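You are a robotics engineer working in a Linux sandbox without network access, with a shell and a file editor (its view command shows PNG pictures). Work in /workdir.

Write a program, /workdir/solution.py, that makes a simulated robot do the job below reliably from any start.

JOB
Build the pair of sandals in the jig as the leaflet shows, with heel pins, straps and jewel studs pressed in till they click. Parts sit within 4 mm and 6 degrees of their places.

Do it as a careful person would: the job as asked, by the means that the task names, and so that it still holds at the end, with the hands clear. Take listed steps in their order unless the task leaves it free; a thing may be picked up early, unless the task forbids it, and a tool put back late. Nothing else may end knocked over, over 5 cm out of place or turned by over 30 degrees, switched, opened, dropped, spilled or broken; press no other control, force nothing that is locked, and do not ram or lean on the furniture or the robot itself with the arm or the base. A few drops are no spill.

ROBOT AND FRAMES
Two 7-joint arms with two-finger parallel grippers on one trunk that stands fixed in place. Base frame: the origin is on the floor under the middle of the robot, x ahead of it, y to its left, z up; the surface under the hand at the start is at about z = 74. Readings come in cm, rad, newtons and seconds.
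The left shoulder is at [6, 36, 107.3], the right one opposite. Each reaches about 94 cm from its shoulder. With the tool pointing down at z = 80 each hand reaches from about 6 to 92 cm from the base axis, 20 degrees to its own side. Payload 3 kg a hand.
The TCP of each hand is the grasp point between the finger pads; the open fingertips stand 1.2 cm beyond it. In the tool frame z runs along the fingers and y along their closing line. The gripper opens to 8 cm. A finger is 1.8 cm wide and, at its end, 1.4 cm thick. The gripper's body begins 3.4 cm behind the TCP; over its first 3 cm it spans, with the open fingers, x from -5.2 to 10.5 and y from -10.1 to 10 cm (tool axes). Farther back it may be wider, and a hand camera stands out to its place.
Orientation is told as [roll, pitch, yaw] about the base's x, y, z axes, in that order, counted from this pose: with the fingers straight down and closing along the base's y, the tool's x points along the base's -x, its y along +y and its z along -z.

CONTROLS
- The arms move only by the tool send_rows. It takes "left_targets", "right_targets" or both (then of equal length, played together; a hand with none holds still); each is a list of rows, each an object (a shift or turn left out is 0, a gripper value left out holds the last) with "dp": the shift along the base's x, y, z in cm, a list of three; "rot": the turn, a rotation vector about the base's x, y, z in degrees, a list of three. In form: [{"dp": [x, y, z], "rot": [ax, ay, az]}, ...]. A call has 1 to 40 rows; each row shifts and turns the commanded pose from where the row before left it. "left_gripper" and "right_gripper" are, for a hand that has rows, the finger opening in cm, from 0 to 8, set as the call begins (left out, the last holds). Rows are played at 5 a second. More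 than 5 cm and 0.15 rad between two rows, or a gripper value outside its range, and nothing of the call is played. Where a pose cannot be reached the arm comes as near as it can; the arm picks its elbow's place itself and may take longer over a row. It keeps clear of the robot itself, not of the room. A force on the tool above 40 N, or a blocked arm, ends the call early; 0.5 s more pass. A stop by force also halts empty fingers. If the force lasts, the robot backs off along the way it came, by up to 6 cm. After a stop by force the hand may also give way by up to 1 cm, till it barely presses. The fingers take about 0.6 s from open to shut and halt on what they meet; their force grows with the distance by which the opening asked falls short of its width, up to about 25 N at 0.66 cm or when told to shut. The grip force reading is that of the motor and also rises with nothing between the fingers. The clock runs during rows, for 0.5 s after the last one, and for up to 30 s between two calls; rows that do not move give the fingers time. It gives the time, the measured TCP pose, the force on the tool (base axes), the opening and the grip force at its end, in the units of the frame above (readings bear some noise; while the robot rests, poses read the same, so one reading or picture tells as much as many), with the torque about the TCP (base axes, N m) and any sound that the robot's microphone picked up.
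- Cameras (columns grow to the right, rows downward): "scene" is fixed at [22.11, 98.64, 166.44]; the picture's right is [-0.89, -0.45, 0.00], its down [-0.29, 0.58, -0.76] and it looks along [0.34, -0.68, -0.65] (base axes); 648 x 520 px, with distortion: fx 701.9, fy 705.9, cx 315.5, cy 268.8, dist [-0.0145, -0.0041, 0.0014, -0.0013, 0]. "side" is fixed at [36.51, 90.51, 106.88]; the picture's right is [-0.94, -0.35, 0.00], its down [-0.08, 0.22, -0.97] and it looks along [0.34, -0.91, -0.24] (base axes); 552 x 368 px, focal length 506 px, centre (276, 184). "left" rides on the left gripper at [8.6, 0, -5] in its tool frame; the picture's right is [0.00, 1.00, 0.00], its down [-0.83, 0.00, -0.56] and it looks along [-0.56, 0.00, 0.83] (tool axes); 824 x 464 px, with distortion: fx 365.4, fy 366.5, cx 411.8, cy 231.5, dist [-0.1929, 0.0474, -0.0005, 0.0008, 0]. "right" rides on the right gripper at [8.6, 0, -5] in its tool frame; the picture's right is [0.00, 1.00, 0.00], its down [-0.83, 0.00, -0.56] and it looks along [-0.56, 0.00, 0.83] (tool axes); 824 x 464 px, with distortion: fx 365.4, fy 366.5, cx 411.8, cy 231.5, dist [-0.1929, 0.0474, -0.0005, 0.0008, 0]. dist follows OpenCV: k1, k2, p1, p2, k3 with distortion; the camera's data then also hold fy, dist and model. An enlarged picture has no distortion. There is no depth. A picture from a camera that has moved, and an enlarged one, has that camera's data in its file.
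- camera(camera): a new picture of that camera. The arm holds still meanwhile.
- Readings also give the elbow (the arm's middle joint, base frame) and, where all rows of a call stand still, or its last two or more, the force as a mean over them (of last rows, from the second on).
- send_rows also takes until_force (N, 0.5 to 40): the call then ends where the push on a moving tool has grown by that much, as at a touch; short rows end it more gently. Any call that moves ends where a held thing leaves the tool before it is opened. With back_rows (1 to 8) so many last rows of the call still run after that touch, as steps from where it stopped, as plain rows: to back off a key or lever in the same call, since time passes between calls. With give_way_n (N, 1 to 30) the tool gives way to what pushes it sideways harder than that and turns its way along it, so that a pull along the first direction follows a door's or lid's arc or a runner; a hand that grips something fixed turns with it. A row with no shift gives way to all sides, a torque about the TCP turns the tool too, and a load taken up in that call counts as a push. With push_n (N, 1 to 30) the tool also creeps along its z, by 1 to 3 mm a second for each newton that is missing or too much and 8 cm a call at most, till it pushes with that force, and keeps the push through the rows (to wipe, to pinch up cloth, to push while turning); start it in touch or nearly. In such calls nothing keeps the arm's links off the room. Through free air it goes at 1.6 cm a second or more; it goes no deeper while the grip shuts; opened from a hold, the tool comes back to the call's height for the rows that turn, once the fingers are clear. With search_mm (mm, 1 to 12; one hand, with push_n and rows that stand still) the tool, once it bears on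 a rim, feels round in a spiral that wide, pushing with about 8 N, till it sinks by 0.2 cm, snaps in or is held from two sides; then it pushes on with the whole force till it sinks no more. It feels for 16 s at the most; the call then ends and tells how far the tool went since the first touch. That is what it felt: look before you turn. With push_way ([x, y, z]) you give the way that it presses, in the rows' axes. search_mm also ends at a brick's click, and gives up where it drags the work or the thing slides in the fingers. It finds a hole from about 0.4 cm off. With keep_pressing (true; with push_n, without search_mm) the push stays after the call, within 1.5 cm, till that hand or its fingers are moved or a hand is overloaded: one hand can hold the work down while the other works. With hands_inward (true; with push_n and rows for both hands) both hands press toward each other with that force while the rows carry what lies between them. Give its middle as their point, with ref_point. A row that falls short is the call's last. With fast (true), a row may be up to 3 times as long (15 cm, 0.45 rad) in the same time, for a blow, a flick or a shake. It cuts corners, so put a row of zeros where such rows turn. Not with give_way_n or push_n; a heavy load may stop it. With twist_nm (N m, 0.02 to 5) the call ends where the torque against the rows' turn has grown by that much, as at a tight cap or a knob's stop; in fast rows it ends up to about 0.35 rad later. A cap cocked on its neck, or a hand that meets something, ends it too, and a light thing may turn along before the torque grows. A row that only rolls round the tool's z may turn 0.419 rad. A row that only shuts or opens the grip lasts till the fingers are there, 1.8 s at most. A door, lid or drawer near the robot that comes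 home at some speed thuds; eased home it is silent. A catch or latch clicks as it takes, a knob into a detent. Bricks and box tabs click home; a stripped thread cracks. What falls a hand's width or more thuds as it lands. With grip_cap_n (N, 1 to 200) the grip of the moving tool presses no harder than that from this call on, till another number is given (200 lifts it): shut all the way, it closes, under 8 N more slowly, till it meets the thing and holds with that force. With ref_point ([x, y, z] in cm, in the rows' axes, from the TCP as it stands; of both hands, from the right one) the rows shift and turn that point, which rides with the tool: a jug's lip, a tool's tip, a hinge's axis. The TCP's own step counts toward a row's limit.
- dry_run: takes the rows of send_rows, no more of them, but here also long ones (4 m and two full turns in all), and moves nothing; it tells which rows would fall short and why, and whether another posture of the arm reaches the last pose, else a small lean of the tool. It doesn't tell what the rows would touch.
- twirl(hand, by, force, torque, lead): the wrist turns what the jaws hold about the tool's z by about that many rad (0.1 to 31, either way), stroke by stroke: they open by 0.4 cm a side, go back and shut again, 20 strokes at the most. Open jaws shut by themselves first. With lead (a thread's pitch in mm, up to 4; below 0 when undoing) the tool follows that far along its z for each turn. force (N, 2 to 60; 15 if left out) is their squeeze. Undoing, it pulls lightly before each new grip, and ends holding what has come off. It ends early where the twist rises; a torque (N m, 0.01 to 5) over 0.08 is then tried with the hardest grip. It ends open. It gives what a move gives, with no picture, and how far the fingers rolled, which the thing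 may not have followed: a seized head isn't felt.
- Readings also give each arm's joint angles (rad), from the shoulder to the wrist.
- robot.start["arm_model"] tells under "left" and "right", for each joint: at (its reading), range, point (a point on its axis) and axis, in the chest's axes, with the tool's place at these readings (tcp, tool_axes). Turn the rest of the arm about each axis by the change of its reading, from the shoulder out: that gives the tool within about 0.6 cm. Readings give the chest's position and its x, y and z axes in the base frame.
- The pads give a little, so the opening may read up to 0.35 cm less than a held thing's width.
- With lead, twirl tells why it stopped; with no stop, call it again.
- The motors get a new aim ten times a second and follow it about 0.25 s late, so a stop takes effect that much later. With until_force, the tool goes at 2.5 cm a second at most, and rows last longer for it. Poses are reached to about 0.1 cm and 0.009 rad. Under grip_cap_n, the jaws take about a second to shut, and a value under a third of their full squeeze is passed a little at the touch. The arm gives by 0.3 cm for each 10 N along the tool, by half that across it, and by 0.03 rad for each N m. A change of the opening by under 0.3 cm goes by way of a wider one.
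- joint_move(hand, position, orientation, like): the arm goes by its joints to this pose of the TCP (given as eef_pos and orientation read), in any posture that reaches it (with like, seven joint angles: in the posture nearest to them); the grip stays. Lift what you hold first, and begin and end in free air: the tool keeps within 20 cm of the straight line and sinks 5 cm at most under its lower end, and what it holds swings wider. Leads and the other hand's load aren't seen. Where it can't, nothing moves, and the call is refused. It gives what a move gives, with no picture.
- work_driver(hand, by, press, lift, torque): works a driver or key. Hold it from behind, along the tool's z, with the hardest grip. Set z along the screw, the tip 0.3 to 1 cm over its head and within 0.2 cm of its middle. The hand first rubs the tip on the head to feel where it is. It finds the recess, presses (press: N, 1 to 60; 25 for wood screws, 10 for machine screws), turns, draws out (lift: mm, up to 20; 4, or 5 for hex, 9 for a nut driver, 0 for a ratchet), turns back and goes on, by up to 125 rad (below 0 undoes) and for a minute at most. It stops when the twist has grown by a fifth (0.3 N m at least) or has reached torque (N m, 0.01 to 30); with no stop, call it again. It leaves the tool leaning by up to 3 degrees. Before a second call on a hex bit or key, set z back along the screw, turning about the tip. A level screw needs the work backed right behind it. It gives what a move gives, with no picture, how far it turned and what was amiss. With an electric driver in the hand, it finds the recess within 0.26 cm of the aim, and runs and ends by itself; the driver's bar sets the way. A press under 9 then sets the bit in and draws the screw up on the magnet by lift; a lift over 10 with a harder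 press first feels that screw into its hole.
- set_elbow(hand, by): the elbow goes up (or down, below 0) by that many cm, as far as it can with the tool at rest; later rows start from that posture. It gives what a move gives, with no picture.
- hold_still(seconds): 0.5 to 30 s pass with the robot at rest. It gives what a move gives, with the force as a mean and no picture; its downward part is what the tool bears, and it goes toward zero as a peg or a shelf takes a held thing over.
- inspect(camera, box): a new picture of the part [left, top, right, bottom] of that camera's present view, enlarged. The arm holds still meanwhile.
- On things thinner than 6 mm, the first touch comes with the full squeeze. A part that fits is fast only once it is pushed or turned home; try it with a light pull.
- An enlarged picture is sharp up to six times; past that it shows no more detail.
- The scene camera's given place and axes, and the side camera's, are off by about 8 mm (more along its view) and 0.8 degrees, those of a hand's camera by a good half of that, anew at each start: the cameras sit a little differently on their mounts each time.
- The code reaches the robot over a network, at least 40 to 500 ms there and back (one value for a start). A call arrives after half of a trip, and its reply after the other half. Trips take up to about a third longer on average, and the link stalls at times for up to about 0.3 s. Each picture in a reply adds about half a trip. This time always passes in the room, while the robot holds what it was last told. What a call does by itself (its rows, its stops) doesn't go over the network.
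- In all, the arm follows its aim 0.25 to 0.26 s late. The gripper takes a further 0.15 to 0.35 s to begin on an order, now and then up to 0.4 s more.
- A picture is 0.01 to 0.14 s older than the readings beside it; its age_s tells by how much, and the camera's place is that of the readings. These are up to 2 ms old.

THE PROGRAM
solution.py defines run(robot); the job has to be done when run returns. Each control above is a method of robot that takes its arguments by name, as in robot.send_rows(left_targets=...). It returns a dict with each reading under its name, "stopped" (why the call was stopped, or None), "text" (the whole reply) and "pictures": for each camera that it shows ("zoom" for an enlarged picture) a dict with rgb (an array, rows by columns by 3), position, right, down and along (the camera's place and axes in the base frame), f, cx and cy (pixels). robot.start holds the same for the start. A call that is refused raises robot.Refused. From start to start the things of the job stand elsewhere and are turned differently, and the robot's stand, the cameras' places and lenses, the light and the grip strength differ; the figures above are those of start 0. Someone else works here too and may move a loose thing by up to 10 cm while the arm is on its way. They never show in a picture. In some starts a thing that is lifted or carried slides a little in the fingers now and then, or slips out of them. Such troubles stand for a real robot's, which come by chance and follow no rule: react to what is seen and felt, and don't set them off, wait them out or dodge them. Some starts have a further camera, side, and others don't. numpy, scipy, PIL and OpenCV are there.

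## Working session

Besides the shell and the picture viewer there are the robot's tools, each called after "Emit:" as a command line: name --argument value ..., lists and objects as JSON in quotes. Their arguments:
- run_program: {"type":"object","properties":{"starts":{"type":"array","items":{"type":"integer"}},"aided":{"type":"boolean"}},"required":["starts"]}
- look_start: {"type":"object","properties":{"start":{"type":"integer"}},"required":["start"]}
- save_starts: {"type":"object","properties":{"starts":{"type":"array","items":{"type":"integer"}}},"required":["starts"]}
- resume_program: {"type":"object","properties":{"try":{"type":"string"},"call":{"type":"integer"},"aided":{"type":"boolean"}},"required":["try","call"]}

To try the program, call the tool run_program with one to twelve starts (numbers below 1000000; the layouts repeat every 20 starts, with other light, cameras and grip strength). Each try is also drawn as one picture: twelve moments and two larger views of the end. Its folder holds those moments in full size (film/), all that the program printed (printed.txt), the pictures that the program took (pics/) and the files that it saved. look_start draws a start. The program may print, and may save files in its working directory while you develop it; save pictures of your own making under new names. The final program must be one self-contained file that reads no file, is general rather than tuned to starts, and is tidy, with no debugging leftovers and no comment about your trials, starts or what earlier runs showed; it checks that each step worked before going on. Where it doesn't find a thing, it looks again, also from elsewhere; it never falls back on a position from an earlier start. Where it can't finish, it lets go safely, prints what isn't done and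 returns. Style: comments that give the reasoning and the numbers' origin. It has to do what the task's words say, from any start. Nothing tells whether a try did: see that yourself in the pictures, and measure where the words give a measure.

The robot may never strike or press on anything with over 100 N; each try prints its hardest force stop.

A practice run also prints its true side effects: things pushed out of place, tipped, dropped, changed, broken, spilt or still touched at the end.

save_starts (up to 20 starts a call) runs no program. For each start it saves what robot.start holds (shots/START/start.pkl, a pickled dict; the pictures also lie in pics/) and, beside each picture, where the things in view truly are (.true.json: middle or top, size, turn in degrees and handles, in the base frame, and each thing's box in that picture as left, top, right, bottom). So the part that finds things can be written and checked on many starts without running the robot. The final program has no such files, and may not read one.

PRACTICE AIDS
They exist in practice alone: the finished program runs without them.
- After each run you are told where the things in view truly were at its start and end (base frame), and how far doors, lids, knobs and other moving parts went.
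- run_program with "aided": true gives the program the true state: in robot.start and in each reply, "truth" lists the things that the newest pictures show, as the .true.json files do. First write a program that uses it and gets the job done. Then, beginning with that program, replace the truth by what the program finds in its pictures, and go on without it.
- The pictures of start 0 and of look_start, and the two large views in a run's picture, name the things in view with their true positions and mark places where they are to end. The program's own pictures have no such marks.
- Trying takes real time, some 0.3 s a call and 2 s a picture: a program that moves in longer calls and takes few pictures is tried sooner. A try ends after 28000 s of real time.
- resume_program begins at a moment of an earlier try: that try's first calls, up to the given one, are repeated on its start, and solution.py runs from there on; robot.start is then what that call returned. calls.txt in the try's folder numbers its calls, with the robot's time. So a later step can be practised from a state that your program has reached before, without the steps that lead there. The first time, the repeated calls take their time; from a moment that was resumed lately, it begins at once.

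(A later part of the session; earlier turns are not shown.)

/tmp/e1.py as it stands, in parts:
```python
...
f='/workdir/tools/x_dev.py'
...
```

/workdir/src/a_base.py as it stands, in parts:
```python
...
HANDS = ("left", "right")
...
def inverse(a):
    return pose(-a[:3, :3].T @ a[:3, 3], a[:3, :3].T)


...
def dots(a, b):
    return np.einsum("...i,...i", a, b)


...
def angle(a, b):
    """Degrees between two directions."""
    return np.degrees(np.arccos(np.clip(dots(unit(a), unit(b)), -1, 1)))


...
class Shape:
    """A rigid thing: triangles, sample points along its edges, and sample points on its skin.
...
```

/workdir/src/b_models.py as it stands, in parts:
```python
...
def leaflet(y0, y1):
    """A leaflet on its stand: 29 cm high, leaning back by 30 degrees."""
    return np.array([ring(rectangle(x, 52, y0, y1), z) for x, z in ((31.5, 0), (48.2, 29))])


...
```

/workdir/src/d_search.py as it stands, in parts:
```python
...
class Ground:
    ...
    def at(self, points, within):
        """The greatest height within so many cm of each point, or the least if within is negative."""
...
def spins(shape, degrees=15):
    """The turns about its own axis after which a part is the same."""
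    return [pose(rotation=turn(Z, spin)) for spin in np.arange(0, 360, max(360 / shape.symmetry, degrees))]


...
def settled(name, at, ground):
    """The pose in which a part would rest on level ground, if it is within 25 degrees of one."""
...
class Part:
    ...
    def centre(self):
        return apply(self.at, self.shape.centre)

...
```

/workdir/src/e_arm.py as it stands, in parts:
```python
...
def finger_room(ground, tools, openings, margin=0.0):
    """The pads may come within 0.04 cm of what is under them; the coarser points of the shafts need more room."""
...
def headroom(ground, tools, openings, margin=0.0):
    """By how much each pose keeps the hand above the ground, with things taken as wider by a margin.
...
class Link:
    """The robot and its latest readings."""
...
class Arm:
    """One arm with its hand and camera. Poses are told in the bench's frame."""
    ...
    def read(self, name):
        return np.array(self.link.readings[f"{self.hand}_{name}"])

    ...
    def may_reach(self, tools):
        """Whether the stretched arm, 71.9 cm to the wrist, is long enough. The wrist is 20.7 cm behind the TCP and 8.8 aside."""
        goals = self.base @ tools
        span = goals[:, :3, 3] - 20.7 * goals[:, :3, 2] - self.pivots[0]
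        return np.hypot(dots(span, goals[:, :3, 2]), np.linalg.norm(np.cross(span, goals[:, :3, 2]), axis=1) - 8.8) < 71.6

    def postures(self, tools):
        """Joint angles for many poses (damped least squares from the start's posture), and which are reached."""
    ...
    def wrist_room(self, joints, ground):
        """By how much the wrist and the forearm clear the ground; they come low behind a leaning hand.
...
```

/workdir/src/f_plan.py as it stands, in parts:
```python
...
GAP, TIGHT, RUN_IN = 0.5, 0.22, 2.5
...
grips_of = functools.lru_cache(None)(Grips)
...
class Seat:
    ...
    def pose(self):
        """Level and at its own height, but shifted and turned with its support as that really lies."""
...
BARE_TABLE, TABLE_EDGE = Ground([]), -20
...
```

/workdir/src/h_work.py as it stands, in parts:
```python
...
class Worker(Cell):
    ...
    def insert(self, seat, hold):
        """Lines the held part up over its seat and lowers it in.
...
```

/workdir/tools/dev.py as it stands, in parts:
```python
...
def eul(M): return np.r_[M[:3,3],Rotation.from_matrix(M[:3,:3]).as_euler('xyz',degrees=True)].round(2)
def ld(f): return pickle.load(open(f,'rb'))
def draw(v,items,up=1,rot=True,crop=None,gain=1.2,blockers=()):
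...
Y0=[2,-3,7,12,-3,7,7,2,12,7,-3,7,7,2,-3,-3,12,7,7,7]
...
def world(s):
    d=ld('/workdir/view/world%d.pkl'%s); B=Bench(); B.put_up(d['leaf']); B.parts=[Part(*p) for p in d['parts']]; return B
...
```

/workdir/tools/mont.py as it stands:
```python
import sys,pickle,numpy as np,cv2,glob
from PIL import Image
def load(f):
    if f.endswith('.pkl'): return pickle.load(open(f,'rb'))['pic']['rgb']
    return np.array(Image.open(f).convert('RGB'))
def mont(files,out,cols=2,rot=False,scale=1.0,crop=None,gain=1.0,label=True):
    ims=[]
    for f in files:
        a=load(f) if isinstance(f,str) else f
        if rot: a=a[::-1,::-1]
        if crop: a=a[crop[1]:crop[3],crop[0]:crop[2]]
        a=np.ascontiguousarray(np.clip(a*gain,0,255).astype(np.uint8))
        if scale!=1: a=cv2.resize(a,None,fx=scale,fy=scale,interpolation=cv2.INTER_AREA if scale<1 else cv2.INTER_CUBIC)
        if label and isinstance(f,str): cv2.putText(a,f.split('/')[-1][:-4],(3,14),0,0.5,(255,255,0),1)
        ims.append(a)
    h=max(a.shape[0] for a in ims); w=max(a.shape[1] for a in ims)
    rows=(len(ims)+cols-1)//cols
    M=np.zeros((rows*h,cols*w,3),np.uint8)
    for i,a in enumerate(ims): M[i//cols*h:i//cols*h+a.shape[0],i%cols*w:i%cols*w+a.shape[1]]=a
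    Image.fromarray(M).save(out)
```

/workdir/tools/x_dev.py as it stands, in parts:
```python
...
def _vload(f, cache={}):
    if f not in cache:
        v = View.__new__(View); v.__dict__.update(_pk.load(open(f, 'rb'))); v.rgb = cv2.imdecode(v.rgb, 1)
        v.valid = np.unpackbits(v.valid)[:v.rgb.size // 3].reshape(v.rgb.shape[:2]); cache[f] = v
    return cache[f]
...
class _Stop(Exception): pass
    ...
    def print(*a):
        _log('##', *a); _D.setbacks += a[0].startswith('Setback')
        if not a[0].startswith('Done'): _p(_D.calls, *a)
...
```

```bash
cd /workdir && cat > tools/t_why.py <<'EOF'
from dev import *
class R: start=ld('/workdir/shots/0/start.pkl')
for s,name,xy in eval(sys.argv[1]):
    B=world(s); L=Link(R); arms=[Arm(L,h,pose((52.6,Y0[s%20],74))) for h in HANDS]
    p=min([p for p in B.parts if p.name==name],key=lambda p:np.linalg.norm(p.centre()[:2]-xy))
    l=settled(p.name,p.at,B.bare)
    if l is not None: p.at=l
    print('L',s,name,eul(p.at),'leaf y',B.clutter[-1][0,:,1].round(1),'x',B.clutter[-1][0,:,0].round(1))
    arm=arms[0 if xy[1]>0 else 1]
    for sk in (False,True):
        G=grips_of(name,sk); parts=np.array([p.at@sp for sp in spins(G.shape,15)])
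        T=(parts[:,None]@G.tools).reshape(-1,4,4); N=np.tile(np.arange(len(G.tools)),len(parts)); W=G.widths[N]+2*TIGHT
        lean,roll=angle(T[:,:3,2],-Z),np.abs(90-angle(T[:,:3,1],Z))
        k=(lean<85); T,W,lean,roll=T[k],W[k],lean[k],roll[k]
        tab=headroom(BARE_TABLE,T,W)>=0; T,W,lean,roll=T[tab],W[tab],lean[tab],roll[tab]
        fr=finger_room(B.bare,T,W); hr=headroom(B.bare,T,W); hr2=headroom(B.bare,T@pose(-2.5*Z),W); mr=arm.may_reach(T)
        J,ok=arm.postures(T); spare=np.minimum(J-arm.limits[0],arm.limits[1]-J); wr=arm.wrist_room(J,B.bare)
        c=dict(fingers=fr>=0,body=hr>=0,runin=hr2>=0,may=mr,ik=ok,spare=spare.min(1)>.08,wrist=wr>.7,lean=(lean<70)&(roll<50))
        print('  skew',sk,len(T),{k:int(v.sum()) for k,v in c.items()})
        print('     all but',{k:int(np.all([v for q,v in c.items() if q!=k],0).sum()) for k in c}, 'all but body+runin',int(np.all([v for q,v in c.items() if q not in('body','runin')],0).sum()),'all but reach',int(np.all([v for q,v in c.items() if q not in('may','ik','spare')],0).sum()))
        g=T@inverse(arm.base)[:0].T if 0 else arm.base@T; span=g[:,:3,3]-20.7*g[:,:3,2]-arm.pivots[0]; d=np.hypot(dots(span,g[:,:3,2]),np.linalg.norm(np.cross(span,g[:,:3,2]),axis=1)-8.8)
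        free=np.nonzero(c['body']&c['runin'])[0]
        for i in free[np.argsort(d[free])][:4]: print('       free: d %.1f lean %d roll %d w %.1f ik %s spare %.2f(j%d) wrist %.1f'%(d[i],lean[i],roll[i],W[i],ok[i],spare[i].min(),spare[i].argmin()+1,wr[i]),'back dir',(-T[i,:3,2]).round(2),'x',T[i,:3,0].round(2))
EOF
OMP_NUM_THREADS=1 python tools/t_why.py "[(5,'heel tip',(41,29)),(18,'heel tip',(41,28)),(3,'heel tip',(38,25)),(3,'stud',(0,39)),(8,'shank',(3,40))]" | cut -c1-260
```

```text
L 5 heel tip [41.74 29.69  0.    0.    0.   51.64] leaf y [-21.4 -21.4  21.4  21.4] x [31.6 52.1 52.1 31.6]
  skew False 759 {'fingers': 759, 'body': 21, 'runin': 37, 'may': 11, 'ik': 19, 'spare': 20, 'wrist': 279, 'lean': 759}
     all but {'fingers': 0, 'body': 0, 'runin': 0, 'may': 0, 'ik': 0, 'spare': 0, 'wrist': 0, 'lean': 0} all but body+runin 11 all but reach 10
       free: d 71.8 lean 53 roll 0 w 3.4 ik False spare 0.00(j4) wrist -0.4 back dir [-0.63  0.5   0.59] x [ 0.46 -0.36  0.81]
       free: d 72.4 lean 44 roll 0 w 3.4 ik False spare 0.00(j4) wrist -1.2 back dir [-0.55  0.44  0.71] x [ 0.55 -0.44  0.71]
       free: d 72.9 lean 35 roll 0 w 3.4 ik False spare 0.00(j4) wrist 4.5 back dir [-0.46  0.36  0.81] x [ 0.63 -0.5   0.59]
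       free: d 73.3 lean 35 roll 0 w 3.4 ik False spare 0.00(j4) wrist 7.4 back dir [-0.46  0.36  0.81] x [ 0.63 -0.5   0.59]
  skew True 2188 {'fingers': 2188, 'body': 133, 'runin': 184, 'may': 45, 'ik': 53, 'spare': 43, 'wrist': 778, 'lean': 2188}
     all but {'fingers': 0, 'body': 0, 'runin': 0, 'may': 0, 'ik': 0, 'spare': 0, 'wrist': 0, 'lean': 0} all but body+runin 25 all but reach 75
       free: d 71.9 lean 49 roll 9 w 3.8 ik False spare 0.00(j4) wrist -0.3 back dir [-0.6   0.48  0.64] x [ 0.63 -0.21  0.75]
       free: d 72.2 lean 49 roll 9 w 3.7 ik False spare 0.00(j4) wrist -2.0 back dir [-0.6   0.48  0.64] x [ 0.63 -0.21  0.75]
       free: d 72.5 lean 39 roll 8 w 4.0 ik False spare 0.00(j4) wrist 0.0 back dir [-0.5   0.4   0.77] x [ 0.45 -0.64  0.63]
       free: d 72.7 lean 39 roll 8 w 3.7 ik False spare -0.14(j7) wrist 2.3 back dir [-0.5   0.4   0.77] x [ 0.72 -0.29  0.63]
L 18 heel tip [41.28 28.08  0.    0.    0.   34.43] leaf y [-21.4 -21.4  21.4  21.4] x [31.6 52.1 52.1 31.6]
  skew False 759 {'fingers': 759, 'body': 25, 'runin': 39, 'may': 30, 'ik': 36, 'spare': 29, 'wrist': 330, 'lean': 759}
     all but {'fingers': 0, 'body': 1, 'runin': 0, 'may': 0, 'ik': 0, 'spare': 0, 'wrist': 0, 'lean': 0} all but body+runin 23 all but reach 20
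       free: d 73.8 lean 53 roll 0 w 3.4 ik False spare 0.00(j4) wrist 3.3 back dir [-0.46  0.67  0.59] x [ 0.33 -0.48  0.81]
       free: d 74.2 lean 44 roll 0 w 3.4 ik False spare 0.00(j4) wrist 6.3 back dir [-0.4   0.58  0.71] x [ 0.4  -0.58  0.71]
       free: d 74.5 lean 35 roll 0 w 3.4 ik False spare 0.00(j4) wrist 8.5 back dir [-0.33  0.48  0.81] x [ 0.46 -0.67  0.59]
       free: d 74.8 lean 35 roll 0 w 3.4 ik False spare 0.00(j4) wrist 7.7 back dir [-0.33  0.48  0.81] x [ 0.46 -0.67  0.59]
  skew True 2188 {'fingers': 2188, 'body': 65, 'runin': 119, 'may': 86, 'ik': 100, 'spare': 83, 'wrist': 907, 'lean': 2188}
     all but {'fingers': 0, 'body': 12, 'runin': 0, 'may': 0, 'ik': 0, 'spare': 0, 'wrist': 0, 'lean': 0} all but body+runin 69 all but reach 42
       free: d 73.1 lean 18 roll 18 w 1.0 ik False spare 0.00(j4) wrist 6.2 back dir [-0.31 -0.02  0.95] x [-0.22  0.97 -0.05]
       free: d 73.5 lean 19 roll 14 w 1.0 ik False spare 0.00(j4) wrist 4.8 back dir [-0.3   0.14  0.94] x [-0.22  0.95 -0.21]
       free: d 73.9 lean 24 roll 10 w 1.0 ik False spare 0.00(j4) wrist 7.1 back dir [-0.28  0.31  0.91] x [-0.22  0.9  -0.37]
       free: d 74.0 lean 49 roll 9 w 3.8 ik False spare 0.00(j4) wrist 3.7 back dir [-0.43  0.63  0.64] x [ 0.54 -0.39  0.75]
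L 3 heel tip [ 38.71  24.42   0.     0.    -0.   -94.91] leaf y [-21.4 -21.4  21.4  21.4] x [31.6 52.1 52.1 31.6]
  skew False 759 {'fingers': 366, 'body': 13, 'runin': 34, 'may': 38, 'ik': 48, 'spare': 42, 'wrist': 522, 'lean': 759}
     all but {'fingers': 1, 'body': 3, 'runin': 1, 'may': 1, 'ik': 1, 'spare': 1, 'wrist': 1, 'lean': 1} all but body+runin 8 all but reach 9
       free: d 70.0 lean 54 roll 0 w 1.0 ik True spare 0.36(j4) wrist 3.0 back dir [-0.57  0.57  0.59] x [ 0.42 -0.41  0.81]
       free: d 75.1 lean 54 roll 0 w 1.0 ik False spare 0.00(j4) wrist -3.7 back dir [-0.28  0.76  0.59] x [ 0.2  -0.55  0.81]
       free: d 75.2 lean 26 roll 0 w 1.0 ik False spare 0.00(j4) wrist 11.7 back dir [-0.16  0.43  0.89] x [-0.31  0.84 -0.45]
       free: d 75.3 lean 26 roll 0 w 1.0 ik False spare 0.00(j4) wrist 9.7 back dir [-0.16  0.43  0.89] x [-0.31  0.84 -0.45]
  skew True 2188 {'fingers': 974, 'body': 51, 'runin': 119, 'may': 170, 'ik': 190, 'spare': 157, 'wrist': 1497, 'lean': 2188}
     all but {'fingers': 7, 'body': 8, 'runin': 7, 'may': 7, 'ik': 7, 'spare': 7, 'wrist': 7, 'lean': 7} all but body+runin 25 all but reach 34
       free: d 70.1 lean 49 roll 9 w 1.6 ik True spare 0.35(j4) wrist 3.3 back dir [-0.54  0.54  0.64] x [ 0.6  -0.28  0.75]
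       free: d 70.2 lean 49 roll 2 w 1.5 ik True spare 0.34(j4) wrist 3.4 back dir [-0.53  0.55  0.65] x [ 0.49 -0.43  0.76]
       free: d 70.2 lean 49 roll 9 w 1.1 ik True spare 0.34(j4) wrist 3.4 back dir [-0.54  0.54  0.64] x [ 0.6  -0.28  0.75]
       free: d 70.3 lean 49 roll 2 w 1.0 ik True spare 0.33(j4) wrist 3.6 back dir [-0.53  0.55  0.65] x [ 0.49 -0.43  0.76]
L 3 stud [  -0.43   39.19    0.56    6.88   34.18 -178.26] leaf y [-21.4 -21.4  21.4  21.4] x [31.6 52.1 52.1 31.6]
  skew False 114 {'fingers': 0, 'body': 0, 'runin': 0, 'may': 114, 'ik': 113, 'spare': 91, 'wrist': 114, 'lean': 114}
     all but {'fingers': 0, 'body': 0, 'runin': 0, 'may': 0, 'ik': 0, 'spare': 0, 'wrist': 0, 'lean': 0} all but body+runin 0 all but reach 0
  skew True 1482 {'fingers': 78, 'body': 19, 'runin': 172, 'may': 1482, 'ik': 1449, 'spare': 1307, 'wrist': 1482, 'lean': 1482}
     all but {'fingers': 19, 'body': 63, 'runin': 19, 'may': 19, 'ik': 19, 'spare': 19, 'wrist': 19, 'lean': 19} all but body+runin 76 all but reach 19
       free: d 38.9 lean 15 roll 6 w 2.4 ik True spare 0.58(j4) wrist 14.1 back dir [-0.21  0.17  0.96] x [-0.4   0.88 -0.25]
       free: d 39.4 lean 10 roll 8 w 2.4 ik True spare 0.59(j4) wrist 15.1 back dir [-0.14  0.1   0.98] x [-0.04 -0.99  0.1 ]
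       free: d 39.5 lean 10 roll 8 w 2.4 ik True spare 0.59(j4) wrist 14.9 back dir [-0.14  0.1   0.98] x [-0.04 -0.99  0.1 ]
       free: d 39.6 lean 7 roll 5 w 2.4 ik True spare 0.58(j4) wrist 15.3 back dir [-0.11  0.07  0.99] x [-0.27  0.96 -0.09]
L 8 shank [   7.15   40.83    0.59   -0.    -17.63 -178.04] leaf y [-21.4 -21.4  21.4  21.4] x [31.6 52.1 52.  31.5]
  skew False 397 {'fingers': 0, 'body': 0, 'runin': 46, 'may': 397, 'ik': 351, 'spare': 351, 'wrist': 397, 'lean': 397}
     all but {'fingers': 0, 'body': 0, 'runin': 0, 'may': 0, 'ik': 0, 'spare': 0, 'wrist': 0, 'lean': 0} all but body+runin 0 all but reach 0
  skew True 1585 {'fingers': 0, 'body': 0, 'runin': 218, 'may': 1585, 'ik': 1516, 'spare': 1287, 'wrist': 1585, 'lean': 1585}
     all but {'fingers': 0, 'body': 0, 'runin': 0, 'may': 0, 'ik': 0, 'spare': 0, 'wrist': 0, 'lean': 0} all but body+runin 0 all but reach 0
```

```bash
cd /workdir && cat > /tmp/t.py <<'EOF'
import sys; sys.path.insert(0,'/workdir/tools')
from dev import *
exec(open('/workdir/tools/x_dev.py').read().split('_real_run')[0])
d=glob.glob('/workdir/runs/013_start25')[0]
ims=[]
for f in sorted(glob.glob(d+'/v0*.pkl'))[:22]:
    v=_vload(f); c=v.pose[:3,3]
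    if c[0]>18 and abs(c[1])>20:
        print(f[-8:],c.round(1)); im=draw(v,[(Shape([leaflet(-21,21)],step=.5),pose())],rot=False); ims.append(im)
mont(ims[:6],'/workdir/view/a.png',2)
EOF
OMP_NUM_THREADS=1 python /tmp/t.py
```

```text
v013.pkl [25.8 40.  24.4]
v014.pkl [ 25.5 -41.4  24.9]
v021.pkl [24.9 20.4 24.4]
v022.pkl [ 25.2 -21.   24.9]
```

View /workdir/view/a.png

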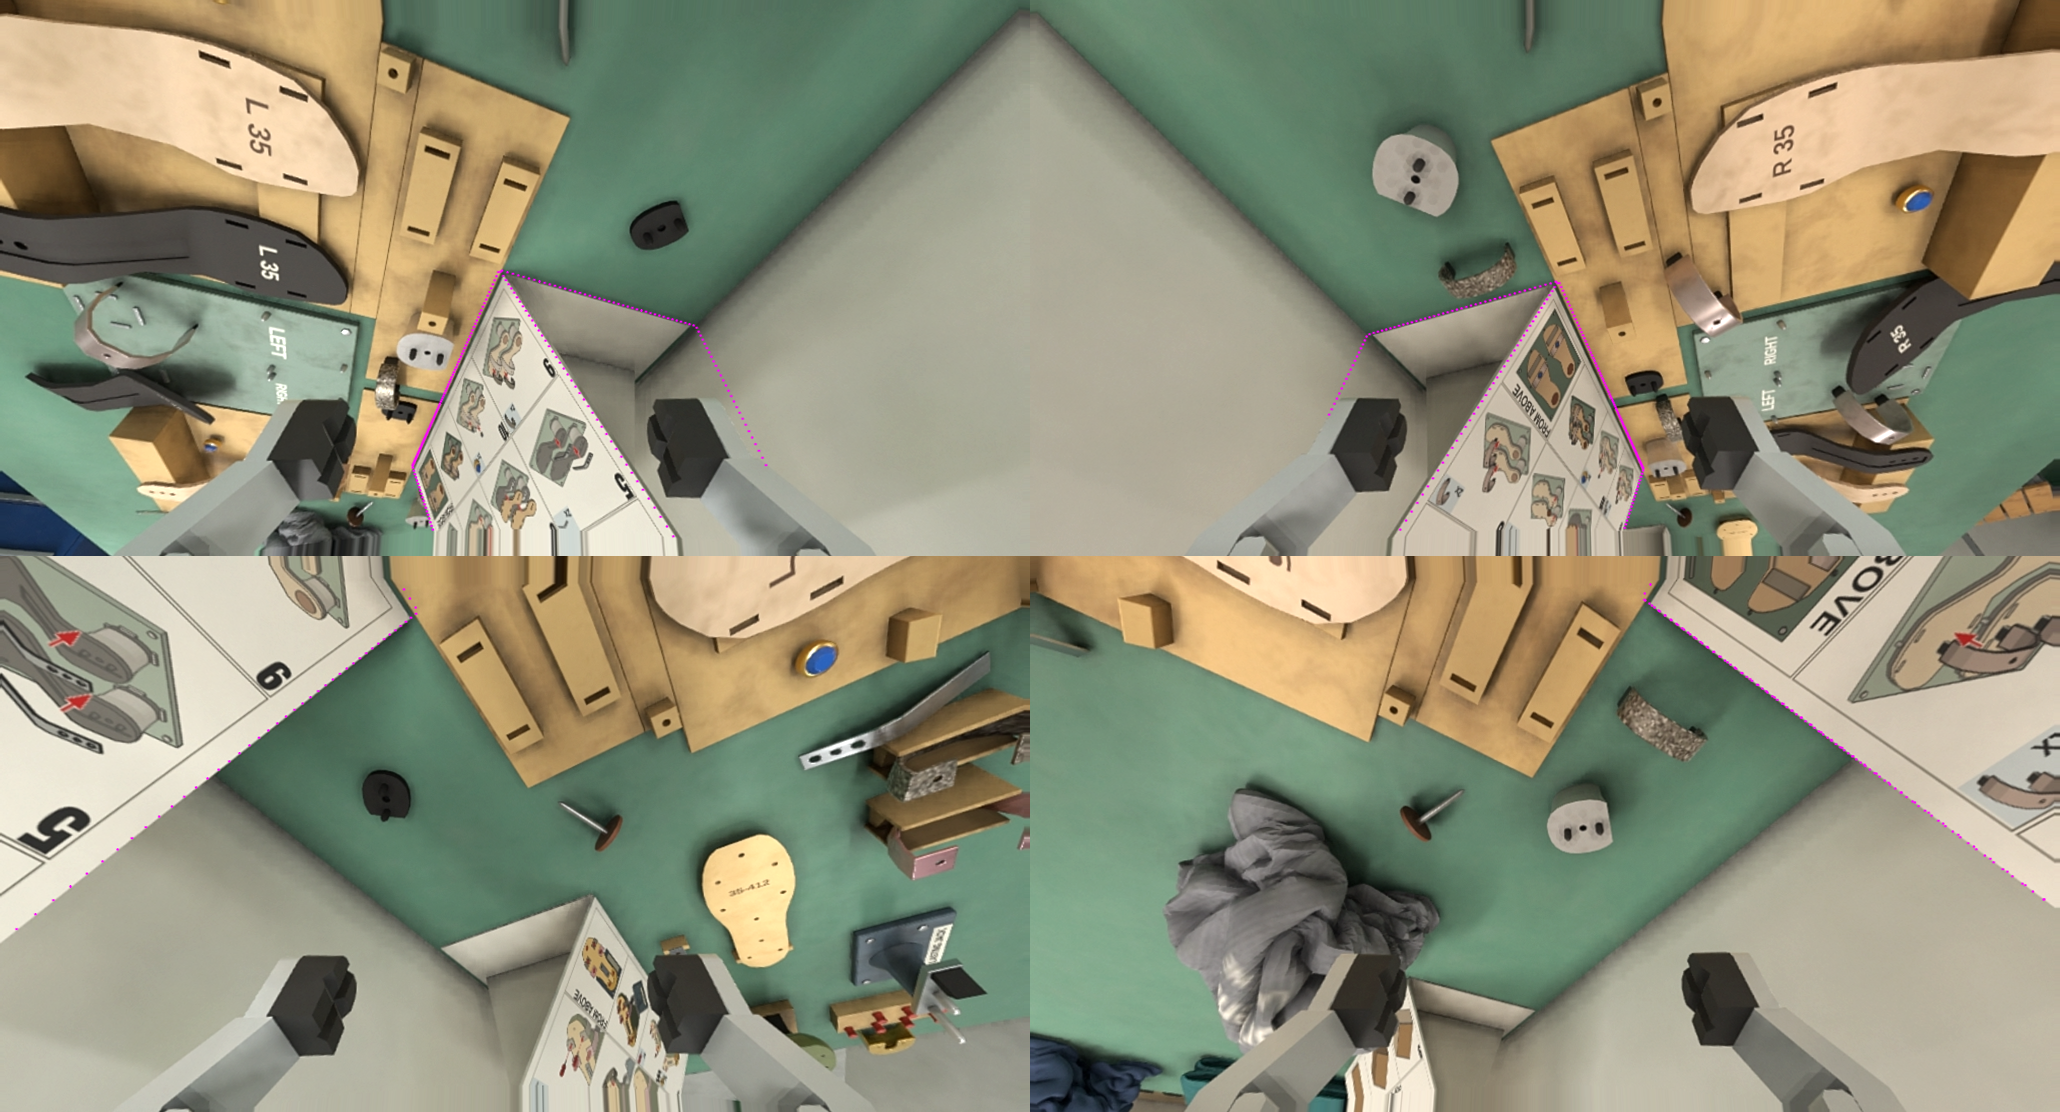

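```bash
cd /workdir && wc -l src/*.py && ls && cat devcfg.json && cat src/a_base.py src/b_models.py
```

```text
   200 src/a_base.py
   168 src/b_models.py
   349 src/c_vision.py
   414 src/d_search.py
   330 src/e_arm.py
   323 src/f_plan.py
   175 src/g_cell.py
   278 src/h_work.py
   173 src/i_job.py
  2410 total
devcfg.json
pics
runs
shots
solution.py
src
src_bak1
start0
tools
view
{"setbacks":4,"verbose":1,"fits":1,"seconds":2000}
import collections
import copy
import functools
import itertools

import cv2
import numpy as np
from scipy import ndimage
from scipy.spatial import ConvexHull, cKDTree
from scipy.spatial.transform import Rotation

X, Y, Z = np.eye(3)
HANDS = ("left", "right")
SIDE = {"left": 1, "right": -1}
OTHER = {"left": "right", "right": "left"}
ROUND = 360     # the symmetry of a turned part


# ---------------------------------------------------------------- poses (4 x 4, cm)

def turn(axis, degrees):
    """Rotation matrix about an axis."""
    return Rotation.from_rotvec(unit(axis) * np.radians(degrees)).as_matrix()


def pose(position=(0, 0, 0), rotation=np.eye(3)):
    result = np.eye(4)
    result[:3, :3], result[:3, 3] = rotation, position
    return result


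def inverse(a):
    return pose(-a[:3, :3].T @ a[:3, 3], a[:3, :3].T)


def apply(a, points):
    return np.asarray(points) @ a[:3, :3].T + a[:3, 3]


def shifted(a, by):
    return pose(a[:3, 3] + by, a[:3, :3])


def twisted(a, twist, about):
    """The pose shifted by twist[:3] and turned by the rotation vector twist[3:] about a point."""
    rotation = Rotation.from_rotvec(twist[3:]).as_matrix()
    return pose(about + twist[:3] - rotation @ about, rotation) @ a


def unit(v):
    v = np.asarray(v, float)
    return v / np.maximum(np.linalg.norm(v, axis=-1, keepdims=True), 1e-12)


def dots(a, b):
    return np.einsum("...i,...i", a, b)


def turn_between(a, b):
    """Rotation vector (rad, outer axes) that takes pose a's axes to pose b's."""
    return Rotation.from_matrix(b[:3, :3] @ a[:3, :3].T).as_rotvec()


def angle(a, b):
    """Degrees between two directions."""
    return np.degrees(np.arccos(np.clip(dots(unit(a), unit(b)), -1, 1)))


def align(a, b):
    """The smallest rotation that takes direction a to direction b."""
    axis = np.cross(a, b)
    if np.linalg.norm(axis) < 1e-9:
        axis = np.cross(a, X if abs(unit(a)[0]) < 0.9 else Y)
    return turn(axis, angle(a, b))


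def blend(a, b, share):
    """The pose that lies this share of the straight way from a to b."""
    rotation = Rotation.from_rotvec(turn_between(a, b) * share).as_matrix()
    return pose(a[:3, 3] + (b[:3, 3] - a[:3, 3]) * share, rotation @ a[:3, :3])


# ---------------------------------------------------------------- shapes
# A solid is a stack of rings, an array (rings, corners, 3), closed at both ends.

def ring(outline, z):
    return np.c_[outline, np.full(len(outline), z)]


def circle(x, y, radius, corners=14):
    a = np.arange(corners) * 2 * np.pi / corners
    return np.c_[x + radius * np.cos(a), y + radius * np.sin(a)]


def rectangle(x0, x1, y0, y1):
    return np.array([[x0, y0], [x1, y0], [x1, y1], [x0, y1]], float)


def box(x0, x1, y0, y1, z0, z1):
    return np.array([ring(rectangle(x0, x1, y0, y1), z) for z in (z0, z1)])


def lathe(x, y, profile, corners=14):
    """A round solid from (radius, z) pairs."""
    return np.array([ring(circle(x, y, r, corners), z) for r, z in profile])


def slab(stations, thickness):
    """A bent plate from rows of x, right edge's y, left edge's y and the underside's z."""
    return np.array([[[x, y0, z], [x, y1, z], [x, y1, z + thickness], [x, y0, z + thickness]]
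                     for x, y0, y1, z in stations])


def mirrored(solids):
    return [s * [1, -1, 1] for s in solids]


def triangles_of(solid):
    """Corner numbers of a solid's triangles, wound so that their normals point outward."""
    count, k = solid.shape[:2]
    faces = [(0, j + 1, j) for j in range(1, k - 1)]
    faces += [tuple((count - 1) * k + np.array([0, j, j + 1])) for j in range(1, k - 1)]
    for i, j in itertools.product(range(count - 1), range(k)):
        a, b = i * k + j, i * k + (j + 1) % k
        faces += [(a, b, b + k), (a, b + k, a + k)]
    faces = np.array(faces)
    volume = np.linalg.det(solid.reshape(-1, 3)[faces]).sum()
    return faces if volume > 0 else faces[:, ::-1]


def mesh(solids):
    return np.concatenate([s.reshape(-1, 3)[triangles_of(s)] for s in solids])


def scatter(triangles, spacing):
    """Points spread over triangles by a low-discrepancy sequence, and the triangle that each lies on."""
    a, b, c = triangles.transpose(1, 0, 2)
    areas = np.cumsum(np.linalg.norm(np.cross(b - a, c - a), axis=1) / 2)
    which = np.searchsorted(areas, np.arange(spacing ** 2 / 2, areas[-1], spacing ** 2))
    uv = np.outer(np.arange(len(which)), [0.754878, 0.569840]) % 1
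    uv = np.where(uv.sum(axis=1, keepdims=True) > 1, 1 - uv, uv)
    return a[which] + (b - a)[which] * uv[:, :1] + (c - a)[which] * uv[:, 1:], which


class Shape:
    """A rigid thing: triangles, sample points along its edges, and sample points on its skin.

    marks are closed lines drawn on a face (rims of holes and slots), each with that face's normal.
    colours names one colour for each solid. symmetry counts the turns about z that look alike.
    """

    def __init__(self, solids, marks=(), colours=(), step=0.2, symmetry=1, polished=False):
        self.solids, self.colours, self.symmetry, self.polished = solids, colours, symmetry, polished
        self.paint = tuple(sorted(set(colours)))
        corners, faces, owner = [], [], []
        for number, solid in enumerate(solids):
            own = triangles_of(solid)
            faces += list(own + len(corners))
            owner += [number] * len(own)
            corners += list(solid.reshape(-1, 3))
        self.triangles = np.array(corners)[np.array(faces)]
        a, b, c = self.triangles.transpose(1, 0, 2)
        normals = unit(np.cross(b - a, c - a))
        self.centre = (np.min(corners, axis=0) + np.max(corners, axis=0)) / 2
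        self.radius = np.linalg.norm(corners - self.centre, axis=1).max()
        self.hull = np.array(corners)[ConvexHull(corners).vertices]

        sides = {}
        for face, normal in zip(faces, normals):
            for i in range(3):
                sides.setdefault(tuple(sorted((face[i], face[i - 1]))), []).append(normal)
        edges = [(*ends, *n) for ends, n in sides.items() if n[0] @ n[1] < 0.9995]
        for line, normal in marks:
            first, k = len(corners), len(line)
            edges += [(first + i, first + (i + 1) % k, normal, normal) for i in range(k)]
            corners += list(line)
        self.corners = np.array(corners)
        ends = np.array([e[:2] for e in edges])
        lengths = np.linalg.norm(np.diff(self.corners[ends], axis=1)[:, 0], axis=1)
        counts = np.maximum(1, np.round(lengths / step)).astype(int)
        which = np.repeat(np.arange(len(edges)), counts)
        self.ends, self.share = ends[which], np.concatenate([(np.arange(n) + 0.5) / n for n in counts])
        start, run = self.corners[self.ends[:, 0]], np.diff(self.corners[self.ends], axis=1)[:, 0]
        self.edge = start + run * self.share[:, None]
        self.tangent = unit(run)
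        self.length = (lengths / counts)[which]
        self.normal1, self.normal2 = (np.array([e[i] for e in edges], float)[which] for i in (2, 3))
        agree = dots(self.normal1, self.normal2)
        self.mark = agree > 0.9999
        self.sharp = (agree < 0.55) | self.mark             # a crease of over 57 degrees, or a mark

        self.skin, which = scatter(self.triangles, 1.5 * step)
        self.skin_normal, self.skin_solid = normals[which], np.array(owner)[which]
        self.middle = self.skin.mean(axis=0)
        self.points = np.vstack([self.skin, self.edge[self.sharp][::2], self.hull])

    def cloud(self):
        """Points close enough together to leave no gap in a map of 0.1 cm cells."""
        return np.vstack([scatter(self.triangles, 0.1)[0], self.edge, self.hull])


# ---------------------------------------------------------------- colours
# Mean and spread of log(red / green), log(green / blue) and log brightness, sampled from pictures
# of the kit after scaling each picture so that the wood has the mean given here.

COLOURS = {
    "green": ((-0.26, 0.19, 4.6), (0.04, 0.03, 0.3)),
    "jig": ((-0.115, 0.13, 4.75), (0.03, 0.025, 0.25)),
    "wood": ((0.21, 0.42, 4.7), (0.04, 0.055, 0.35)),
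    "black": ((0.06, 0.07, 3.8), (0.05, 0.045, 0.27)),
    "beige": ((0.16, 0.23, 5.05), (0.028, 0.035, 0.2)),
    "grey": ((0.055, 0.11, 4.78), (0.05, 0.055, 0.33)),
    "brown": ((0.37, 0.31, 4.15), (0.06, 0.05, 0.3)),
    "blue": ((-0.48, -0.42, 4.45), (0.18, 0.18, 0.35)),
    "gold": ((0.05, 0.65, 4.15), (0.15, 0.16, 0.4)),
}


# ---------------------------------------------------------------- the kit
# All sizes were measured in enlarged pictures of the kit, to about 0.02 cm. Each part's frame has x
# toward the toe and z up, and its origin on the face that it sits on: on the pin's axis for the
# heel stack, between the tabs for a strap.

def pegs(z, height):
    return [lathe(x, 0, [(0.3, z), (0.3, z + height - 0.37), (0.09, z + height)], 10) for x in (-1.2, 1.2)]


def holes(z, radius=0.34):
    """The rims of the pin's hole and the pegs' holes, on the underside and at this height."""
    return [(ring(circle(x, 0, r), height), normal) for x, r in ((0, 0.29), (-1.2, radius), (1.2, radius))
            for height, normal in ((z, Z), (0, -Z))]


def heel_outline(length, width):
    half = np.array([[-2.3, 0.29], [-2.16, 0.87], [-1.64, 1.42], [-0.88, 1.73], [0, 1.8], [0.88, 1.73], [1.7, 1.36]])
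    return np.r_[half * [1, -1], half[::-1]] * [length, width]


# The left sole: x, inner edge, outer edge, underside. The footbed is 0.05 cm narrower on each side.
SOLE = np.array([
    [-2.8, -0.58, 0.58, 0], [-2.5, -1.3, 1.3, 0], [-1.8, -2.09, 2.09, 0], [-0.6, -2.7, 2.7, 0],
    [1.0, -2.77, 2.77, 0], [2.4, -2.79, 2.8, 0], [3.6, -2.6, 2.85, -0.28], [6.2, -1.92, 3.09, -1.93],
    [9.0, -2.84, 3.56, -3.68], [10.5, -3.5, 3.76, -4], [12.0, -3.9, 3.9, -4], [13.85, -3.89, 3.89, -4],
    [15.95, -3.59, 3.59, -4], [17.75, -3.3, 2.45, -4], [19.0, -3.06, 1.0, -4], [19.65, -2.76, -0.15, -4],
    [19.8, -2.36, -0.85, -4]])
SLOTS = {"tall strap": (11.9, 3.15), "low strap": (15.9, 2.8)}
# Half of each strap's outer face as (y, z), from the foot of a leg to the crown.
ARCH = {"tall strap": np.array([[3.28, 0], [3.47, 1.5], [3.06, 2.9], [2.2, 4.06], [1.04, 4.6]]),
        "low strap": np.array([[2.93, 0], [3.08, 0.92], [2.73, 1.84], [1.93, 2.58], [0.93, 2.88]])}
BAND = {"tall strap": 2.4, "low strap": 1.8}


def arch_height(x):
    return np.interp(x, SOLE[:, 0], SOLE[:, 3])


def plate(side, thickness, inset, marks, colour):
    stations = SOLE + [0, inset, -inset, 0]
    if side < 0:
        stations = stations[:, [0, 2, 1, 3]] * [1, -1, -1, 1]
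    slots = [(ring(rectangle(x - 0.75, x + 0.75, s * y - 0.19, s * y + 0.19), thickness - 4), Z)
             for x, y in SLOTS.values() for s in (1, -1)]
    return Shape([slab(stations, thickness)], marks + slots, [colour], step=0.3)


def sole(side):
    x = np.array([-2.15, 2.4, 3.6, 6.2, 8.55])
    groove = np.c_[x, np.full(5, -0.9), arch_height(x) + 0.6]
    return plate(side, 0.6, 0, [(np.r_[groove, groove[::-1] * [1, -1, 1]], Z)] + holes(0.4), "black")


def strap(name):
    outer = np.r_[ARCH[name], ARCH[name][::-1] * [-1, 1]]
    n = unit(np.diff(outer, axis=0))[:, ::-1] * [-1, 1]
    inner = outer + 0.25 * np.r_[n[:1], (n[1:] + n[:-1]) / (1 + dots(n[1:], n[:-1]))[:, None], n[-1:]]
    w, y = BAND[name] / 2, SLOTS[name][1]
    band = np.array([[[-w, *a], [w, *a], [w, *b], [-w, *b]] for a, b in zip(outer, inner)])
    tab = np.array([ring(rectangle(-a, a, y - b, y + b), z)
                    for a, b, z in ((0.55, 0.04, -0.92), (0.69, 0.125, -0.62), (0.69, 0.125, 0))])
    marks = [(ring(circle(0, 0, 0.27), 4.6), Z)] if name == "tall strap" else []
    return Shape([band, tab] + mirrored([tab]), marks, ["grey", "black", "black"], symmetry=2)


SHAPES = {
    "heel tip": Shape([np.array([ring(heel_outline(1, 1), z) for z in (0, 0.6)])] + pegs(0.6, 1.2),
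                      holes(0.6)[:2], ["black"] * 3, step=0.15),
    "heel": Shape([np.array([ring(heel_outline(1, 1), 0), ring(heel_outline(1.055, 1.09), 1.7),
                             ring(heel_outline(1.18, 1.42), 3.4)])] + pegs(3.4, 1.03),
                  [hole for i, hole in enumerate(holes(3.4)) if i not in (2, 4)], ["grey", "black", "black"]),
    "left sole": sole(1),
    "right sole": sole(-1),
    "shank": Shape([slab([(x, -0.75, 0.75, arch_height(x)) for x in (-1.95, 2.4, 3.6, 6.2, 8.35)], 0.16)],
                   holes(0.16, 0.35), ["grey"], polished=True),
    "left footbed": plate(1, 0.5, 0.05, holes(0.5), "beige"),
    "right footbed": plate(-1, 0.5, 0.05, holes(0.5), "beige"),
    "pin": Shape([lathe(0, 0, [(1.7, 0), (1.66, 0.32), (1.46, 0.42)], 20),
                  lathe(0, 0, [(0.04, -4.73), (0.25, -4.3), (0.25, 0)], 10)],
                 colours=["brown", "grey"], step=0.15, symmetry=ROUND),
    "tall strap": strap("tall strap"),
    "low strap": strap("low strap"),
    "stud": Shape([lathe(0, 0, [(0.99, 0), (1.0, 0.52), (0.88, 0.64)], 20),
                   lathe(0, 0, [(0.8, 0.64), (0.47, 1.03)], 10),
                   lathe(0, 0, [(0.15, -0.58), (0.22, -0.4), (0.22, 0)], 8)],
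                  colours=["gold", "blue", "gold"], step=0.12, symmetry=ROUND),
}
KIT = [name for name in SHAPES for _ in range(1 if name.split()[0] in HANDS else 2)]


# ---------------------------------------------------------------- the bench
# The jig and the two racks that are fixed beside it. The origin is on the table, midway between the
# two heel nests; x runs toward the toes.

JIG_TOP = 0.8
NEST = 5.0      # y of the left nest


def bench_solids():
    top = JIG_TOP
    rails = [box(-2.72, -2.39, NEST - 0.98, NEST + 0.98, top, top + 0.3),
             box(1.83, 2.16, NEST - 1.18, NEST + 1.18, top, top + 0.3)]
    rails += [box(-0.75, 0.75, y - 0.16, y + 0.16, top, top + 0.3) for y in (NEST - 2.06, NEST + 2.06)]
    stops = [lathe(x, y, [(0.3, top), (0.3, top + 0.62), (0.12, top + 0.88)], 8)
             for x, y in ((13, 9.3), (13, 0.7), (20.2, 3.5))]
    bolts = [lathe(x, 9.2, [(0.45, top), (0.45, top + 0.18)], 6) for x in (-2.6, 20)]
    boards = [box(-2.8, 19.97, 11.5, 37.8, 0, 0.4), box(20.03, 22.4, 11.5, 34.5, 0, 0.4),
              box(22.44, 31.68, 1.2, 34.5, 0, 0.4)]
    rests = [box(-2.4, 1.8, 12.5, 37.1, 0.4, 5), box(13.2, 17.2, 12.5, 31.5, 0.4, 1), box(7.2, 8.2, 34.6, 37, 0.4, 2.4)]
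    holders = [box(20.4, 22, 32.8, 34.4, 0.4, 2), box(23.1, 25.7, 22.8, 30.8, 0.4, 1.6),
               box(28.5, 31.1, 22.8, 30.8, 0.4, 1.6), box(26.2, 28.2, 17.4, 19.4, 0.4, 5.4)]
    return [solids + mirrored(solids) for solids in (rails + stops + bolts, boards, rests, holders)]


STEEL, BOARDS, RESTS, HOLDERS = bench_solids()
JIG, WOOD = [box(-3.55, 20.95, -10.16, 10.16, 0, JIG_TOP)], BOARDS + RESTS + HOLDERS
BENCH = Shape(JIG + STEEL + WOOD, colours=["wood"], step=0.4)
# The jig's lettering and the holders' tops with their holes: edges there aren't a part's.
MARKINGS = [ring(rectangle(12, 14, side * 2.2, side * 7.8), JIG_TOP) for side in (1, -1)] + [solid[1] for solid in HOLDERS]


def leaflet(y0, y1):
    """A leaflet on its stand: 29 cm high, leaning back by 30 degrees."""
    return np.array([ring(rectangle(x, 52, y0, y1), z) for x, z in ((31.5, 0), (48.2, 29))])


# What stands round the racks and has to be left alone: the wall, the leaflets, the holders and the wooden sole
# of another kit on the left, and a heap of cloth on the right.
CLUTTER = [box(51.5, 56, -110, 90, 0, 60), leaflet(49, 90), leaflet(-110, -69),
           box(1.6, 8.9, 42.8, 46.5, 0, 3), box(1.1, 9.5, 43.2, 46, 0, 4.45), box(0.9, 9.7, 49.1, 52.9, 0, 6.2),
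           box(15, 24, 46.8, 72, 0, 2),
           box(11, 22, -51, -46.3, 0, 4.5), box(8, 34, -85, -51, 0, 12)]


# ---------------------------------------------------------------- the hand (tool frame)

TOOL_DOWN = np.diag([-1.0, 1, -1])
CAMERA = pose((8.6, 0, -5), np.c_[Y, unit([-0.8265, 0, -0.5629]), unit([-0.5629, 0, 0.8265])])
FINGERTIP = 1.25


def finger_solids(opening):
    """Each finger as its pad, the plate behind the pad, and the slanting shaft."""
    profile = ((0.88, -0.5), (0.88, 0.98), (0.55, FINGERTIP))
    pad, backing = (np.array([ring(rectangle(-w, w, a, b), z) for w, z in profile]) for a, b in ((0, 0.9), (0.9, 1.4)))
    shaft = np.array([ring(rectangle(-w, w, a, b), z) for w, a, b, z in (
        (1.1, 1.1, 2.6, -3.4), (1.1, 1.71, 2.55, -2.4), (0.88, 0.82, 1.51, -0.5))])
    one = [s + [0, opening / 2, 0] for s in (pad, backing, shaft)]
    return one + mirrored(one)
```

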